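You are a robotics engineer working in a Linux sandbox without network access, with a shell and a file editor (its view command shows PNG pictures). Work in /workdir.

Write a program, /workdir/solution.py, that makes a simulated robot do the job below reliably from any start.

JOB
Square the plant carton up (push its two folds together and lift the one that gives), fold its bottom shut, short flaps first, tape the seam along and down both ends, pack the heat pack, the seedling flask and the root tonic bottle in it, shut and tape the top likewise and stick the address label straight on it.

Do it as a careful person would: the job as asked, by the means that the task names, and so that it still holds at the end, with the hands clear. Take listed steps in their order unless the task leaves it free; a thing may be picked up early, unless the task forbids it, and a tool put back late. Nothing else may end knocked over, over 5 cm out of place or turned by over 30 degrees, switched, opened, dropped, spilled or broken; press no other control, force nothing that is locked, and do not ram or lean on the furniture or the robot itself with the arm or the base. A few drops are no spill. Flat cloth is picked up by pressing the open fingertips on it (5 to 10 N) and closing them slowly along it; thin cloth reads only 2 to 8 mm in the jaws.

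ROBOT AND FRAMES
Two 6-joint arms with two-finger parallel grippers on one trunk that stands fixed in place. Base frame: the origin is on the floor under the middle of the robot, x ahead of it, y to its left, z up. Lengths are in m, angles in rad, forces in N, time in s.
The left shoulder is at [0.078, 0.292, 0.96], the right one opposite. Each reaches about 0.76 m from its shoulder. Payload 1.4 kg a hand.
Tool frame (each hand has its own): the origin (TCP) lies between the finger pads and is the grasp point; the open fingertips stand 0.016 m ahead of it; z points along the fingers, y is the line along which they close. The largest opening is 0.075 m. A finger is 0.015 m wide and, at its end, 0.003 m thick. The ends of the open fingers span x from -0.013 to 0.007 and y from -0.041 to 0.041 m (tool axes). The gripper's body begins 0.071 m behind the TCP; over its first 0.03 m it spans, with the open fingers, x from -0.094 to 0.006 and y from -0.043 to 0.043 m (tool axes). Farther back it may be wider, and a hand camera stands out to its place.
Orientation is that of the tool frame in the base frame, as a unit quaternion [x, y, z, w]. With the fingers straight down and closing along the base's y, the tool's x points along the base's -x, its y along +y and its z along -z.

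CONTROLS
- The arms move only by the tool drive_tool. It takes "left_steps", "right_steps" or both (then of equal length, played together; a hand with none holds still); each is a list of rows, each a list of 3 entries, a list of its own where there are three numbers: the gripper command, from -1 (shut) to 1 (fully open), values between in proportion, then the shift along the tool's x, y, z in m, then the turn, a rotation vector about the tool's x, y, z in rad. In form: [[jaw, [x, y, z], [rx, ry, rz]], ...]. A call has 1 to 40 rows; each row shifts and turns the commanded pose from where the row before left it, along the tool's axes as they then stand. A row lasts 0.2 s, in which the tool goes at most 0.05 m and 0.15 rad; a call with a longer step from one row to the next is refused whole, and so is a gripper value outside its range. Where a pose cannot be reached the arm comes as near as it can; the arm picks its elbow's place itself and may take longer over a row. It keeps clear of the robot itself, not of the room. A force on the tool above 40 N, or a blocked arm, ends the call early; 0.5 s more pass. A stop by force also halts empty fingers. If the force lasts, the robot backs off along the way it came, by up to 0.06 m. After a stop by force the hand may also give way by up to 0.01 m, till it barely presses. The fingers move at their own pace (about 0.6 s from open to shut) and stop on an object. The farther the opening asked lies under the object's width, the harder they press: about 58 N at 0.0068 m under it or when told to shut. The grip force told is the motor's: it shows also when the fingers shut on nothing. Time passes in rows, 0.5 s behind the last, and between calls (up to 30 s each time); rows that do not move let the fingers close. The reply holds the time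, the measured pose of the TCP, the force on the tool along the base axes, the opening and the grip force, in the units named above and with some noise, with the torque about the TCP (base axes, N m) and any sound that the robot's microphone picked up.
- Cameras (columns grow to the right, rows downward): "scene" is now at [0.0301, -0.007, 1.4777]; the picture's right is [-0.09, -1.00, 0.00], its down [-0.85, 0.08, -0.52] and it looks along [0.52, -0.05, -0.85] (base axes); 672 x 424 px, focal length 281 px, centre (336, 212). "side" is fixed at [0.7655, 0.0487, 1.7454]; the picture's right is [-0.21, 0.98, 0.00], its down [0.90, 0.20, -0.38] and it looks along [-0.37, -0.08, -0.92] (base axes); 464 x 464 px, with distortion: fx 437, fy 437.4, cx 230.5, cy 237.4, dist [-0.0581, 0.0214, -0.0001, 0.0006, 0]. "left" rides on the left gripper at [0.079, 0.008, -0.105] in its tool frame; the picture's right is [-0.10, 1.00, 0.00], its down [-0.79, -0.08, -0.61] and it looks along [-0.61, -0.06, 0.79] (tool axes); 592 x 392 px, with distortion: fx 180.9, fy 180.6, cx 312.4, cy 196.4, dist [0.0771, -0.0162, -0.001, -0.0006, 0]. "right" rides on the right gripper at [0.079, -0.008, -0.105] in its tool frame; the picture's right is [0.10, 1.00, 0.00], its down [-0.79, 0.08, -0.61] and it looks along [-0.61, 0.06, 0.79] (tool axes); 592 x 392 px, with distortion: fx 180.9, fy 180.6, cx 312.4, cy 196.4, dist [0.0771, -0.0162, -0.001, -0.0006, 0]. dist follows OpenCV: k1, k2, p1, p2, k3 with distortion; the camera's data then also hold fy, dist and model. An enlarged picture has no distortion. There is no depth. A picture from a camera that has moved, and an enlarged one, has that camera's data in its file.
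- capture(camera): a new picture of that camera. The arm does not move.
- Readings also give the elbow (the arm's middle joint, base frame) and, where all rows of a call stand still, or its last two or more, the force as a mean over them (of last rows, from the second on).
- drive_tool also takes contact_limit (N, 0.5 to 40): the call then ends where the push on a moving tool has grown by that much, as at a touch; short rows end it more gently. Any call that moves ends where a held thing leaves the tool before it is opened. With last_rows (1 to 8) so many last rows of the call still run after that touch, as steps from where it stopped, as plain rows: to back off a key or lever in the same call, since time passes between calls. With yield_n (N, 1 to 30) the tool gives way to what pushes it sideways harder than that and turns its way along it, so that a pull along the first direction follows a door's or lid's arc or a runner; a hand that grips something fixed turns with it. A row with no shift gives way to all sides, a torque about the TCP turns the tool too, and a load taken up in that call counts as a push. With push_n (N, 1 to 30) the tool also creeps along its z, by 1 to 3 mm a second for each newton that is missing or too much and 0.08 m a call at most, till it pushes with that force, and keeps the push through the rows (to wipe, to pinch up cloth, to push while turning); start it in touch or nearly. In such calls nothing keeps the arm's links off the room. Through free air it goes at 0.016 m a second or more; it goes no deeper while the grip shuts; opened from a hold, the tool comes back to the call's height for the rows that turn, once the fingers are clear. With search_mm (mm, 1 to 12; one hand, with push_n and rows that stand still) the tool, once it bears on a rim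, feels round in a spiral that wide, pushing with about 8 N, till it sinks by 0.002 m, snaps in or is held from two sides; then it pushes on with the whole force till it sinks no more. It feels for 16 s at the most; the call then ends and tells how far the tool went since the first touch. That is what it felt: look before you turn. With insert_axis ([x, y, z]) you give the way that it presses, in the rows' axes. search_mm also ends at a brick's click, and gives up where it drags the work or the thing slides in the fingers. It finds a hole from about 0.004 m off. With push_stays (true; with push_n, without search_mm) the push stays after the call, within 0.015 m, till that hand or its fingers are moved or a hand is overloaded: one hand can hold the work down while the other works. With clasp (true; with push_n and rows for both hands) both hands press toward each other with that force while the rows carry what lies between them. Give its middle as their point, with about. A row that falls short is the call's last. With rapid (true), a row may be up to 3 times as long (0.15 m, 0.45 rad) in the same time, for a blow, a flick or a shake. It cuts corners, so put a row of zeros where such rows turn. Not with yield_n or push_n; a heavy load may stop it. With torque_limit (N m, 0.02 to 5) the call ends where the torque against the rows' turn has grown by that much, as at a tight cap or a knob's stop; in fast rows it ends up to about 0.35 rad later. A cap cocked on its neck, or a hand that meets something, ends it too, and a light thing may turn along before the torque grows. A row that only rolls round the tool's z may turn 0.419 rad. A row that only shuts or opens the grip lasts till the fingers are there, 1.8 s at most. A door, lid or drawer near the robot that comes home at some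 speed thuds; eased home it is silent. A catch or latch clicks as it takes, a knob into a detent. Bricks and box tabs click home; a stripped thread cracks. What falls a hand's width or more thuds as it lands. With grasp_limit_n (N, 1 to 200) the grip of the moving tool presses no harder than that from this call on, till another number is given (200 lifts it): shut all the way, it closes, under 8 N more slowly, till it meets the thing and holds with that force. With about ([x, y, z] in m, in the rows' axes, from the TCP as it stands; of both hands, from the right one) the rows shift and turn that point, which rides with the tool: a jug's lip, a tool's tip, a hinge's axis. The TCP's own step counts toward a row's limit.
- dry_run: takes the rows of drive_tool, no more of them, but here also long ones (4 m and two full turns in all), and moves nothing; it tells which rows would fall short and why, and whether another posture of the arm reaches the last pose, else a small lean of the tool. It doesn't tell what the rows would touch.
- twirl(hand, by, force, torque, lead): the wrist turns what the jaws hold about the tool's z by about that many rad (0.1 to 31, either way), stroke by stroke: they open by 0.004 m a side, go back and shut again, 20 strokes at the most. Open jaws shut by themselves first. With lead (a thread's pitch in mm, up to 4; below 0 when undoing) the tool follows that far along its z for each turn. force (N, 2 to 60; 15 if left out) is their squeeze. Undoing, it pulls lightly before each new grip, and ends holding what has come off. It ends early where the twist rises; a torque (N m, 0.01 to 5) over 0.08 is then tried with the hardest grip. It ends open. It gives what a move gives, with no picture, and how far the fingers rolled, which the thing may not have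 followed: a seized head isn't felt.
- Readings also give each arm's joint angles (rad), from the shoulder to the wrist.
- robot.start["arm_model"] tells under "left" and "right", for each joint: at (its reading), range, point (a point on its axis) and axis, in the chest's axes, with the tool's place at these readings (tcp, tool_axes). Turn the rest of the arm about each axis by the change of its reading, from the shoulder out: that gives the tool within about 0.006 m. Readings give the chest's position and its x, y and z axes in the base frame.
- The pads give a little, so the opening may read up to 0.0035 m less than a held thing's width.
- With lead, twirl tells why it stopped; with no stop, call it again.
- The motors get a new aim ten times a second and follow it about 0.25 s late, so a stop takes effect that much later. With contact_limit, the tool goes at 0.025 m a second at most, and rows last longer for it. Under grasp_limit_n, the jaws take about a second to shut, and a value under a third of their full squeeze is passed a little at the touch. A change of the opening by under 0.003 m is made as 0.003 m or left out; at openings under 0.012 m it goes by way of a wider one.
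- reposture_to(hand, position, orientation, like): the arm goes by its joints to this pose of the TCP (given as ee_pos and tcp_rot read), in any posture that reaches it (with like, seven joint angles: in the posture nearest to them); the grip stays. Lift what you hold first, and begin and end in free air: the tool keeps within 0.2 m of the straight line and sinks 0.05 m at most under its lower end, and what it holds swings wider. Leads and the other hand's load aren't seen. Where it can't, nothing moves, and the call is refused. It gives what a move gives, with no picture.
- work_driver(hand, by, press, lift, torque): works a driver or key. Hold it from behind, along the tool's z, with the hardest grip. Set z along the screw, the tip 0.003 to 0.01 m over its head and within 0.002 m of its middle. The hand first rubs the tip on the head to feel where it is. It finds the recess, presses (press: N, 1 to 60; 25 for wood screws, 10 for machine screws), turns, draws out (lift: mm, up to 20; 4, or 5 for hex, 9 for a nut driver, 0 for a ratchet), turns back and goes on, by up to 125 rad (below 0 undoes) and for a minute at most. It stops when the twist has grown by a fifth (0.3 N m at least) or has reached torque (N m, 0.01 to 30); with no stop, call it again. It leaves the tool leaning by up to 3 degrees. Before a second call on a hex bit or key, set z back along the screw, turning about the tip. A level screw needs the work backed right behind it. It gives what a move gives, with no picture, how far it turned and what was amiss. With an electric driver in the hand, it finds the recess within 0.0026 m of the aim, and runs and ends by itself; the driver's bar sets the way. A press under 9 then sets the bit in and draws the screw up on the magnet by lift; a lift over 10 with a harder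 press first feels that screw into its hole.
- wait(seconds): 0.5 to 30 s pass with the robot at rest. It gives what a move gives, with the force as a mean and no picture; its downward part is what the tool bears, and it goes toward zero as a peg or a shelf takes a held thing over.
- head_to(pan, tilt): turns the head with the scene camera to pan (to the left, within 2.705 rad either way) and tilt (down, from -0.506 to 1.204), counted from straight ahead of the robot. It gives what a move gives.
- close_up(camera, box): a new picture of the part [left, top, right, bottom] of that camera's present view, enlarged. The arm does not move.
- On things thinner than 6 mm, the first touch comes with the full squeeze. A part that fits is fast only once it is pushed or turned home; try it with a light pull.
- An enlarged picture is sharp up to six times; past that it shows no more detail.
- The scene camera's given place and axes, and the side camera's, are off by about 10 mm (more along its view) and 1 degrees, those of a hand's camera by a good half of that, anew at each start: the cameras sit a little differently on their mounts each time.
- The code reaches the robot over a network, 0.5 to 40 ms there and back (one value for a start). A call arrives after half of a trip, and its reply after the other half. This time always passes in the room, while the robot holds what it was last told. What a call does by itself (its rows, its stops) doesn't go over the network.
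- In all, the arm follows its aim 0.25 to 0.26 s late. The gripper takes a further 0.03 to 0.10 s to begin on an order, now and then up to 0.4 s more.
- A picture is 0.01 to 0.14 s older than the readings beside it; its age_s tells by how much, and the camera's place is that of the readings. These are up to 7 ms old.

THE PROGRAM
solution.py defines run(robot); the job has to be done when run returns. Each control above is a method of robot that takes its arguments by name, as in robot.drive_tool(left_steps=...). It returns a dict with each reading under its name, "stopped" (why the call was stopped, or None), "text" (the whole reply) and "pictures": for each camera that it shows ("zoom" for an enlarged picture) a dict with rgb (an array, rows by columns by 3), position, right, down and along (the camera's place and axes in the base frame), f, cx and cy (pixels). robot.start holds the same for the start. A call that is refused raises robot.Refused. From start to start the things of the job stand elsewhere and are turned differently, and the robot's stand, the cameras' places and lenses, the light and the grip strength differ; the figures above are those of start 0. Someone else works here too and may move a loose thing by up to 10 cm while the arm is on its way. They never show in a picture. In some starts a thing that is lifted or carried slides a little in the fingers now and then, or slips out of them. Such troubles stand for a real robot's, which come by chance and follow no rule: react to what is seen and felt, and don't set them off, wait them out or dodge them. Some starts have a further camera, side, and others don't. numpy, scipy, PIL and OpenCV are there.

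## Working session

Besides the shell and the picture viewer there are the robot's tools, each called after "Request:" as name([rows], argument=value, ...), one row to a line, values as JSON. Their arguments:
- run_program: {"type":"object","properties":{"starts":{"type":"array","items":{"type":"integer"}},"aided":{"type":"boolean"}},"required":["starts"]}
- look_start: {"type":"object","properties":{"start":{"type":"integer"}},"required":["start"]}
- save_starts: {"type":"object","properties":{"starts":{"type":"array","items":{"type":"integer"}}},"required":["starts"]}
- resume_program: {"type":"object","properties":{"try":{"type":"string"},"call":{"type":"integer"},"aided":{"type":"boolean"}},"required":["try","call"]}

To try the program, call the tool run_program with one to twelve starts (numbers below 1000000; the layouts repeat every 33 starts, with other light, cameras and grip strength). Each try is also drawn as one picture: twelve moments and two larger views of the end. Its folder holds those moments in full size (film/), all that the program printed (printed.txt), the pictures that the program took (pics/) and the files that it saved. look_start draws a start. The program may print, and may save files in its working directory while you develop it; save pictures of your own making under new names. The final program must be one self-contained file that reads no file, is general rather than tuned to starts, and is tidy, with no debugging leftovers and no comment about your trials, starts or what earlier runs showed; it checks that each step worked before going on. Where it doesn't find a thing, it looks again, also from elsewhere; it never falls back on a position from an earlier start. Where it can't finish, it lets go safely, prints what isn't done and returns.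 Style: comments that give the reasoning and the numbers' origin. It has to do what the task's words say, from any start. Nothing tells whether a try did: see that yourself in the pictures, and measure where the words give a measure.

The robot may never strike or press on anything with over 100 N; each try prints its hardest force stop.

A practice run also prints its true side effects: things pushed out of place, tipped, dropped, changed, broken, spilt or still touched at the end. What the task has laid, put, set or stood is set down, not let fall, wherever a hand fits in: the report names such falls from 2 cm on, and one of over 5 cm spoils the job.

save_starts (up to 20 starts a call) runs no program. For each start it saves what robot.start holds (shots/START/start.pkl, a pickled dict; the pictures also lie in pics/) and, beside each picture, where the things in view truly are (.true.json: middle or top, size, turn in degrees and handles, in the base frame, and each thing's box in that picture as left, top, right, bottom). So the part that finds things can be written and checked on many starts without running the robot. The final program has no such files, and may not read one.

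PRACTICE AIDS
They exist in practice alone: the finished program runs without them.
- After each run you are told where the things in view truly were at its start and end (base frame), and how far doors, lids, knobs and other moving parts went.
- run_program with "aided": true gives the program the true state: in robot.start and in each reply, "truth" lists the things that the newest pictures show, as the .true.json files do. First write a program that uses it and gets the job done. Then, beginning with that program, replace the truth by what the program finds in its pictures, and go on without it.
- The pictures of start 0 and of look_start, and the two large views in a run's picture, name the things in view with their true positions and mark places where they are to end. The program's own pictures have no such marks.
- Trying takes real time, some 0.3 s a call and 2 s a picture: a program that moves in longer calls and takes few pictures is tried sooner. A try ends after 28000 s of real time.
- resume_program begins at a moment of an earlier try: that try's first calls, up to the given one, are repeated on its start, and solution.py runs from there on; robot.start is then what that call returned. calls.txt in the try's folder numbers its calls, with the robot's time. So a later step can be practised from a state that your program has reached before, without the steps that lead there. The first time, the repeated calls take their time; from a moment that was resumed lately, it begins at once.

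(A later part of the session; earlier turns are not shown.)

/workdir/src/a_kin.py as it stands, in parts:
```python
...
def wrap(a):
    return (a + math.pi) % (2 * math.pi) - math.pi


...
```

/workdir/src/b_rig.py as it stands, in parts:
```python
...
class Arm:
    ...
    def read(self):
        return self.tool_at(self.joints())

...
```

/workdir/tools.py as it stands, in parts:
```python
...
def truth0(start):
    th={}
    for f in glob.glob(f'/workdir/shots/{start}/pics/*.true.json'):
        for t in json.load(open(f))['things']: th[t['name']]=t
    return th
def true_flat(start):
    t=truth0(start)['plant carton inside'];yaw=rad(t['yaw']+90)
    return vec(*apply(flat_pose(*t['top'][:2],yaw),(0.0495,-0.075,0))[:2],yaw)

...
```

```bash
cd /workdir; sed -n '/^def things0/,/^def offline/p' tools.py; cat > /tmp/q.py <<'EOF'
exec(open('tools.py').read())
for s in range(33):
    t=truth0(s);g=t.get('green tape gun');f=true_flat(s)
    o='%2d flat %.2f %.2f %3.0f'%(s,f[0],f[1],math.degrees(wrap(f[2])))
    for k in ('seedling flask','root tonic bottle','heat pack','address label'):
        x=t.get(k);o+=' | %s %s'%(k.split()[-1][:2],'%.2f %.2f'%tuple(x['centre'][:2])+(' %4d'%x['yaw'] if k[0] in 'ha' else '') if x else '-')
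    print(o,'| gun %.2f %.2f %d'%(*g['handles'][0][:2],g['yaw']) if g else '')
EOF
python3 /tmp/q.py
```

```text
def things0(start):
    t=truth0(start);out={}
    for k in ('heat pack','seedling flask','root tonic bottle','label feeder','address label','green tape gun'):
        if k in t: out[k]=Thing(flat_pose(*t[k]['centre'][:2],rad(t[k]['yaw']),t[k]['centre'][2]),np.array(t[k]['size'])/2,k[0] in 'sr')
    return out
def job0(start):
    w=Job.__new__(Job);names={'heat pack':'heat pack','seedling flask':'flask','root tonic bottle':'bottle','label feeder':'feeder','address label':'label','green tape gun':'gun'}
    w.things={names[k]:t for k,t in things0(start).items()}
    l=w.things['label'];w.things['feeder']=Thing(pose(l.T[:3,3]*(1,1,0)+(0,0,0.7775),l.T[:3,:3])@pose((0,0.026,0)),(0.06,0.059,0.0375))
    return w
def offline(n,name,start=None):
 0 flat 0.42 -0.03  12 | fl 0.36 0.24 | bo 0.45 0.22 | pa 0.64 0.24   24 | la 0.42 -0.31 -109 | gun 0.40 0.37 1
 1 flat 0.48 -0.04   0 | fl 0.44 0.20 | bo 0.52 0.20 | pa 0.64 0.21   98 | la 0.46 -0.31 -123 | gun 0.41 0.36 2
 2 flat 0.38 0.06  -6 | fl 0.45 0.32 | bo 0.63 0.16 | pa 0.60 0.25  -43 | la 0.41 -0.30  -84 | gun 0.35 0.42 2
 3 flat 0.47 -0.00  33 | fl 0.39 0.24 | bo 0.64 0.11 | pa 0.63 0.20 -160 | la 0.40 -0.30 -104 | gun 0.40 0.35 0
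 4 flat 0.51 -0.01   7 | fl 0.46 0.24 | bo 0.68 0.11 | pa 0.69 0.20    8 | la 0.58 -0.34 -118 
 5 flat 0.44 0.08  19 | fl 0.36 0.36 | bo 0.49 0.36 | pa 0.62 0.34  127 | la 0.46 -0.23  -71 | gun 0.46 0.46 1
 6 flat 0.48 0.14   6 | fl 0.45 0.38 | bo 0.53 0.40 | pa 0.70 0.30  -19 | la 0.46 -0.20  -92 | gun 0.45 0.50 3
 7 flat 0.41 -0.03  -6 | fl 0.39 0.24 | bo 0.47 0.23 | pa 0.54 0.23   89 | la 0.60 -0.34  -94 | gun 0.51 0.35 0
 8 flat 0.42 0.08   2 | fl 0.37 0.34 | bo 0.61 0.26 | pa 0.54 0.34   23 | la 0.54 -0.25  -63 | gun 0.40 0.46 -1
 9 flat 0.51 0.06 -10 | fl 0.43 0.32 | bo 0.52 0.32 | pa 0.67 0.32   94 | la 0.46 -0.19 -124 | gun 0.42 0.46 -2
10 flat 0.47 0.05   1 | fl 0.36 0.30 | bo 0.47 0.36 | pa 0.62 0.34  -30 | la 0.49 -0.24  -84 | gun 0.44 0.46 0
11 flat 0.53 0.10   0 | fl 0.40 0.36 | bo 0.54 0.31 | pa 0.63 0.35   -3 | la 0.56 -0.21  -90 | gun 0.46 0.46 2
12 flat 0.48 -0.05   8 | fl 0.55 0.21 | bo 0.67 0.10 | pa 0.69 0.20    0 | la 0.44 -0.32 -109 | gun 0.48 0.30 0
13 flat 0.49 -0.02   0 | fl 0.41 0.21 | bo 0.55 0.22 | pa 0.66 0.21  -18 | la 0.45 -0.31 -116 | gun 0.51 0.31 2
14 flat 0.47 0.13   2 | fl 0.38 0.40 | bo 0.46 0.39 | pa 0.67 0.39 -163 | la 0.65 -0.19  -94 | gun 0.46 0.51 1
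15 flat 0.53 0.04   0 | fl 0.38 0.30 | bo 0.53 0.26 | pa 0.63 0.30   -3 | la 0.56 -0.26  -90 | gun 0.46 0.41 2
16 flat 0.40 0.07  -5 | fl 0.33 0.32 | bo 0.60 0.17 | pa 0.57 0.36 -161 | la 0.46 -0.21  -90 | gun 0.36 0.46 2
17 flat 0.47 -0.03   4 | fl 0.44 0.23 | bo 0.71 0.21 | pa 0.59 0.22   60 | la 0.58 -0.26 -128 | gun 0.42 0.35 1
18 flat 0.46 0.05 -10 | fl 0.39 0.31 | bo 0.68 0.11 | pa 0.59 0.31   -7 | la 0.42 -0.22  -93 | gun 0.40 0.41 -2
19 flat 0.50 0.00  26 | fl 0.41 0.25 | bo 0.66 0.07 | pa 0.67 0.24  172 | la 0.57 -0.32 -108 | gun 0.39 0.36 -1
20 flat 0.39 -0.01   0 | fl 0.34 0.25 | bo 0.41 0.24 | pa 0.52 0.24   78 | la 0.47 -0.28 -112 | gun 0.38 0.36 1
21 flat 0.42 0.03  -3 | fl 0.34 0.27 | bo 0.65 0.19 | pa 0.56 0.28   15 | la 0.42 -0.26  -82 | gun 0.41 0.41 -5
22 flat 0.48 -0.05   0 | fl 0.33 0.21 | bo 0.64 0.09 | pa 0.54 0.19  112 | la 0.51 -0.36  -90 | gun 0.41 0.31 2
23 flat 0.49 -0.01   5 | fl 0.37 0.22 | bo 0.67 0.00 | pa 0.56 0.25   17 | la 0.63 -0.33  -76 | gun 0.45 0.35 1
24 flat 0.48 -0.00   0 | fl 0.65 0.08 | bo 0.37 0.27 | pa 0.43 0.24   87 | la 0.51 -0.31  -90 | gun 0.41 0.36 2
25 flat 0.41 -0.09  -9 | fl 0.32 0.22 | bo 0.60 0.10 | pa 0.47 0.21    2 | la 0.39 -0.37 -112 | gun 0.44 0.31 1
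26 flat 0.46 0.09   1 | fl 0.47 0.36 | bo 0.65 0.14 | pa 0.63 0.33   66 | la 0.64 -0.19 -104 | gun 0.45 0.46 1
27 flat 0.44 -0.05 -13 | fl 0.43 0.25 | bo 0.70 0.00 | pa 0.59 0.25   23 | la 0.59 -0.32  -96 | gun 0.45 0.36 3
28 flat 0.51 0.04 -18 | fl 0.42 0.30 | bo 0.52 0.32 | pa 0.72 0.25   86 | la 0.46 -0.26 -113 | gun 0.47 0.41 3
29 flat 0.48 -0.00   0 | fl 0.47 0.25 | bo 0.65 0.16 | pa 0.58 0.26   -3 | la 0.51 -0.31  -90 | gun 0.41 0.36 2
30 flat 0.49 -0.02  -5 | fl 0.36 0.23 | bo 0.43 0.24 | pa 0.61 0.24  -16 | la 0.45 -0.28 -104 | gun 0.43 0.36 -1
31 flat 0.52 -0.02 -19 | fl 0.41 0.24 | bo 0.50 0.22 | pa 0.69 0.20  -71 | la 0.49 -0.34 -109 | gun 0.46 0.36 2
32 flat 0.52 0.07 -13 | fl 0.42 0.32 | bo 0.65 0.33 | pa 0.69 -0.02  107 | la 0.65 -0.18 -118 
```

```bash
cd /workdir; ls; wc src/*
```

```text
__pycache__
exp
last
mk
mockrun
mont
pics
runs
shots
solution.py
src
start0
tools.py
  142   730  4659 src/a_kin.py
  193  1058  8346 src/b_rig.py
  208  1382  9406 src/c_see.py
   88   547  3967 src/d_room.py
  104   394  5670 src/dev.py
  173  1067  8283 src/e_cal.py
  157  1053  7290 src/f_carton.py
  115   729  5791 src/g_job.py
  280  1864 15305 src/h_square.py
  103   702  5189 src/i_turn.py
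  119   699  5803 src/j_fold.py
  168  1085  8099 src/k_tape.py
    7    13   155 src/x_job.py
 1857 11323 87963 total
```

```bash
cd /workdir; cat src/a_kin.py src/b_rig.py
```

```text
import copy
import math
import numpy as np
import cv2
from scipy.optimize import least_squares
from scipy.spatial.transform import Rotation

# ------------------------------------------------------------------ geometry

UP = np.array([0.0, 0.0, 1.0])
EX = np.array([1.0, 0.0, 0.0])
EY = np.array([0.0, 1.0, 0.0])
rad = math.radians


def vec(*a):
    return np.array(a, float)


def unit(v):
    v = np.asarray(v, float)
    return v / np.linalg.norm(v)


def rot(axis, angle):
    return cv2.Rodrigues(unit(axis) * angle)[0]


def rotvec(R):
    return Rotation.from_matrix(R).as_rotvec()


def wrap(a):
    return (a + math.pi) % (2 * math.pi) - math.pi


def pose(p=0.0, R=np.eye(3)):
    T = np.eye(4)
    T[:3, :3] = R
    T[:3, 3] = p
    return T


def inv(T):
    return pose(-T[:3, :3].T @ T[:3, 3], T[:3, :3].T)


def apply(T, p):
    return np.asarray(p, float) @ T[:3, :3].T + T[:3, 3]


def shifted(T, d):
    return pose(T[:3, 3] + d, T[:3, :3])


def turned(T, point, axis, angle):
    """T turned about the line through point along axis."""
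    R = rot(axis, angle)
    return pose(point + R @ (T[:3, 3] - point), R @ T[:3, :3])


def frame(z, y):
    """Tool axes with the fingers along z, closing as nearly as may be along y."""
    z = unit(z)
    y = unit(y - z * np.dot(y, z))
    return np.column_stack([np.cross(y, z), y, z])


def blend(A, B, s):
    R = A[:3, :3] @ cv2.Rodrigues(rotvec(A[:3, :3].T @ B[:3, :3]) * s)[0]
    return pose(A[:3, 3] + s * (B[:3, 3] - A[:3, 3]), R)


def apart(A, B):
    """Distance and angle between two poses."""
    return (np.linalg.norm(A[:3, 3] - B[:3, 3]), np.linalg.norm(rotvec(A[:3, :3].T @ B[:3, :3])))


# ---------------------------------------------------------------- kinematics
# Link lengths and joint ranges are those of robot.start["arm_model"], turned to the zero posture.
# Joints are kept here in one sense for both arms: yaw (to the left), shoulder, elbow, wrist pitch,
# wrist yaw and roll.

SIDE = {"left": 1.0, "right": -1.0}
BASE_X, BASE_Y, SHOULDER_R, SHOULDER_Z = 0.06, 0.30, 0.02, 0.96
UPPER, FORE, FORE_BEND = 0.264, math.hypot(0.245, 0.06), math.atan2(0.06, 0.245)
WRIST, HAND_Z, HAND_X = 0.074, 0.1663, 0.044
Q_LOW = vec(-2.58, -1.536, 0.035, -1.536, -1.536, -2.059)
Q_HIGH = vec(2.58, 2.059, 3.054, 1.536, 1.536, 2.059)
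TOOL_AT_ZERO = np.array([[0, 0, 1], [0, 1, 0], [-1, 0, 0]], float)


def joints_of(hand, reading):
    s, r = SIDE[hand], reading
    return vec(-s * r[0], r[1], r[3], r[4], s * (r[5] - math.pi / 2), -s * r[6])


def reading_of(hand, q):
    s = SIDE[hand]
    return [float(v) for v in (-s * q[0], q[1], 0.0, q[2], q[3], s * q[4] + math.pi / 2, -s * q[5])]


def chain(hand, q):
    """Tool pose, and a point and an axis of each joint."""
    R1 = rot(UP, q[0])
    side = R1[:, 1]
    base = vec(BASE_X, SIDE[hand] * BASE_Y, SHOULDER_Z)
    shoulder = base + SHOULDER_R * R1[:, 0]
    elbow = shoulder + UPPER * (R1 @ vec(math.sin(q[1]), 0, math.cos(q[1])))
    a = q[1] + q[2] - FORE_BEND
    pitch_joint = elbow + FORE * (R1 @ vec(math.sin(a), 0, math.cos(a)))
    R4 = R1 @ rot(EY, q[1] + q[2] + q[3] - math.pi / 2)
    wrist = pitch_joint + WRIST * R4[:, 0]
    R6 = R4 @ rot(UP, q[4]) @ rot(EX, q[5]) @ TOOL_AT_ZERO
    T = pose(wrist + HAND_Z * R6[:, 2] + HAND_X * R6[:, 0], R6)
    return (T, np.array([base, shoulder, elbow, pitch_joint, wrist, wrist]),
            np.array([UP, side, side, side, R4[:, 2], R6[:, 2]]))


def fk(hand, q):
    return chain(hand, q)[0]


def ik(hand, T, offset=0.0):
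    """Joints for a tool pose (elbow up), and by how many rad they keep off their ends (< 0: out of reach)."""
    w = T[:3, 3] - HAND_Z * T[:3, 2] - HAND_X * T[:3, 0] - (BASE_X, SIDE[hand] * BASE_Y, SHOULDER_Z)
    yaw = math.atan2(w[1], w[0])
    c, s = math.cos(yaw), math.sin(yaw)
    M = np.array([[c, s, 0], [-s, c, 0], [0, 0, 1]]) @ T[:3, :3] @ TOOL_AT_ZERO.T
    pitch = math.atan2(-M[2, 0], M[0, 0])
    r = math.hypot(w[0], w[1]) - SHOULDER_R - WRIST * math.cos(pitch)
    z = w[2] + WRIST * math.sin(pitch)
    d = math.hypot(r, z)
    bend = math.acos(min(1.0, max(-1.0, (d * d - UPPER ** 2 - FORE ** 2) / (2 * UPPER * FORE))))
    q2 = math.atan2(r, z) - math.atan2(FORE * math.sin(bend), UPPER + FORE * math.cos(bend))
    q3 = bend + FORE_BEND
    q = vec(yaw, q2, q3, wrap(pitch - q2 - q3 + math.pi / 2), math.asin(min(1.0, max(-1.0, M[1, 0]))),
            math.atan2(-M[1, 2], M[1, 1]))
    margin = min((q - offset - Q_LOW).min(), (Q_HIGH - q + offset).min())
    # A stretched elbow is stiff to steer, so the last centimetres of reach count as a joint's end too.
    return q, min(margin, (UPPER + FORE - 0.004 - d) * 10)


# ------------------------------------------------------------------- motion

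HANDS = ("left", "right")
OPEN, SHUT = 1.0, -1.0
MAX_OPENING = 0.075
TIP = 0.016                                 # the fingertips' place along the tool's z
STIFFNESS = vec(80, 80, 80, 12, 12, 12)     # N m per rad: each joint's torque over its lag, from the readings
LAG = vec(0.004, 0.011, 0.009, 0.010, 0.010, 0.008)     # rad by which friction holds each joint back


class Failed(Exception):
    """A step did not work and cannot be put right."""


def jaw_for(width):
    return float(np.clip(2 * width / MAX_OPENING - 1, -1, 1))


def line(A, B, step=0.03, turn=0.12):
    """Poses from A (left out) to B, no more than step (m) and turn (rad) apart."""
    d, a = apart(A, B)
    n = max(1, math.ceil(max(d / step, a / turn) - 1e-6))
    return [blend(A, B, (i + 1) / n) for i in range(n)]


def through(A, ways, step=0.03, turn=0.12):
    out = []
    for B in ways:
        out += line(A, B, step, turn)
        A = B
    return out


class Arm:
    """One arm, steered by true tool poses in the base frame.

    The motors' readings differ from true poses by the joints' zero offsets and a shift of the whole arm.
    The joints are soft springs with friction, so the command is the aim plus what each joint will lag by:
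    its friction, the load's weight and the push that is wanted.
    """

    def __init__(self, rig, hand):
        self.rig, self.hand = rig, hand
        self.offset, self.shift = np.zeros(6), np.zeros(3)
        self.jaw = jaw_for(self.opening())
        self.weight, self.weight_at = 0.0, np.zeros(3)
        self.push_at = vec(0, 0, TIP)       # where in the tool frame a push acts
        self.restart()

    def restart(self):
        """Take the arm to be told just where it is, as at the start and after a stop."""
        self.told, self.aim = self.motor_pose(), self.read()
        self.lead, self.trim = np.zeros(6), np.zeros(6)
        self.push = np.zeros(3)

    def motor_pose(self):
        reply = self.rig.reply
        return pose(reply[self.hand + "_ee_pos"], Rotation.from_quat(reply[self.hand + "_tcp_rot"]).as_matrix())

    def joints(self):
        return ik(self.hand, self.motor_pose())[0]

    def tool_at(self, q):
        return shifted(fk(self.hand, q + self.offset), self.shift)

    def read(self):
        return self.tool_at(self.joints())

    def solve(self, T):
        """The motors' angles for a true pose, and their margin to the joints' ends."""
        q, margin = ik(self.hand, shifted(T, -self.shift), self.offset)
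        return q - self.offset, margin

    def margin(self, T):
        return self.solve(T)[1]

    def set_offset(self, offset, shift):
        q = self.solve(self.aim)[0]
        self.offset, self.shift = offset, shift
        self.aim = self.tool_at(q)

    def opening(self):
        return self.rig.reply[self.hand + "_opening"]

    def force(self):
        return np.array(self.rig.reply[self.hand + "_contact_force"])

    def command(self, T, push):
        """Take T as the next aim; returns the motor pose to ask for."""
        q = self.solve(T)[0]
        change = q - self.solve(self.aim)[0]
        self.aim = T
        self.lead = np.clip(self.lead + 10 * change, -LAG, LAG)
        self.trim = self.trim * math.exp(-np.linalg.norm(change) / 0.5)     # a trim holds near its posture only
        tool, points, axes = chain(self.hand, q + self.offset)
        moment = (np.cross(apply(tool, self.push_at) - points, push)
                  + np.cross(apply(tool, self.weight_at) - points, self.weight * UP))
        q = q + self.lead + self.trim + np.sum(axes * moment, 1) / STIFFNESS
        return fk(self.hand, np.clip(q, Q_LOW + 0.005, Q_HIGH - 0.005))

    def move(self, *ways, step=0.03, turn=0.12, push=None, **options):
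        """Along straight lines; the push (N, base axes) changes evenly to the one given, or to none."""
        return self.rig.play({self: through(self.aim, ways, step, turn)}, {self: push}, **options)

    def move_by(self, d, **options):
        return self.move(shifted(self.aim, d), **options)

    def arc(self, T, start=None):
        """The path to T that is straight in the joints; unlike a straight line it never leaves their range."""
        a, b = self.solve(self.aim if start is None else start)[0], self.solve(T)[0]
        fine = [self.tool_at(a + (b - a) * s) for s in np.linspace(0, 1, 21)]
        worst = np.max([apart(A, B) for A, B in zip(fine, fine[1:])], axis=0)
        n = max(1, math.ceil(20 * max(worst[0] / 0.035, worst[1] / 0.11)))
        return [self.tool_at(a + (b - a) * (i + 1) / n) for i in range(n)]

    def swing(self, T):
        return self.rig.play({self: self.arc(T)})

    def grip(self, jaw, force=None):
        self.jaw = jaw
        options = {} if force is None else {"grasp_limit_n": force}
        self.rig.play({self: [self.aim]}, {self: self.push}, **options)
        return self.opening()

    def settle(self, tolerance=0.001, tries=4):
        """In free air: trim each joint until the tool reads its aim."""
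        for _ in range(tries):
            d, a = apart(self.read(), self.aim)
            if d < tolerance and a < 12 * tolerance:
                break
            error = self.solve(self.aim)[0] - self.joints()
            off = np.abs(error) > tolerance * vec(1, 1, 1, 2, 2, 5)
            self.lead = np.where(off, 0.8 * LAG * np.sign(error), self.lead)
            self.trim = np.clip(self.trim + np.where(off, error, 0) * 0.9, -0.1, 0.1)
            self.rig.play({self: [self.aim]}, {self: self.push})


class Rig:
    """The robot with its two arms and its last readings."""

    def __init__(self, robot):
        self.robot = robot
        self.reply = robot.start
        self.left, self.right = self.arms = [Arm(self, hand) for hand in HANDS]

    def arm(self, hand):
        return self.left if hand == "left" else self.right

    def call(self, name, **args):
        reply = getattr(self.robot, name)(**args)
        if "left_ee_pos" in reply:
            self.reply = reply
        return reply

    def play(self, paths, pushes=None, **options):
        """Run each arm's poses, one a row, side by side. Returns why it stopped early, or None.

        drive_tool's rows count from the commanded pose, which the robot does not tell, so it is tracked here.
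        """
        n, commands = max(len(p) for p in paths.values()), {}
        for arm, path in paths.items():
            push = (pushes or {}).get(arm)
            push = np.zeros(3) if push is None else np.asarray(push, float)
            pushed = push if push.ndim == 2 else np.linspace(arm.push, push, n + 1)[1:]
            commands[arm] = [arm.told] + [arm.command(path[min(i, len(path) - 1)], pushed[i]) for i in range(n)]
            arm.push = pushed[-1]
        rows = {arm: [] for arm in paths}
        for i in range(n):
            parts = max(len(line(c[i], c[i + 1], 0.048, 0.145)) for c in commands.values())
            for arm, c in commands.items():
                D = [inv(blend(c[i], c[i + 1], k / parts)) @ blend(c[i], c[i + 1], (k + 1) / parts) for k in range(parts)]
                rows[arm] += [[arm.jaw, d[:3, 3].tolist(), rotvec(d[:3, :3]).tolist()] for d in D]
                arm.told = c[i + 1]
        for first in range(0, len(rows[arm]), 40):
            reply = self.call("drive_tool", **{a.hand + "_steps": r[first:first + 40] for a, r in rows.items()}, **options)
            why = reply["stopped"] or ("out of reach" if "out of reach" in reply["text"] else None)
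            if why:
                for arm in paths:
                    arm.restart()
                return why
        return None

    def move_both(self, left, right, step=0.03, turn=0.12, pushes=(None, None), **options):
        goals = dict(zip(self.arms, (left, right)))
        n = max(len(line(arm.aim, T, step, turn)) for arm, T in goals.items())
        return self.play({arm: [blend(arm.aim, T, (i + 1) / n) for i in range(n)] for arm, T in goals.items()},
                         dict(zip(self.arms, pushes)), **options)

    def picture(self, camera, box=None):
        if box is None:
            return self.call("capture", camera=camera)["pictures"][camera]
        return self.call("close_up", camera=camera, box=[int(round(v)) for v in box])["pictures"]["zoom"]
```

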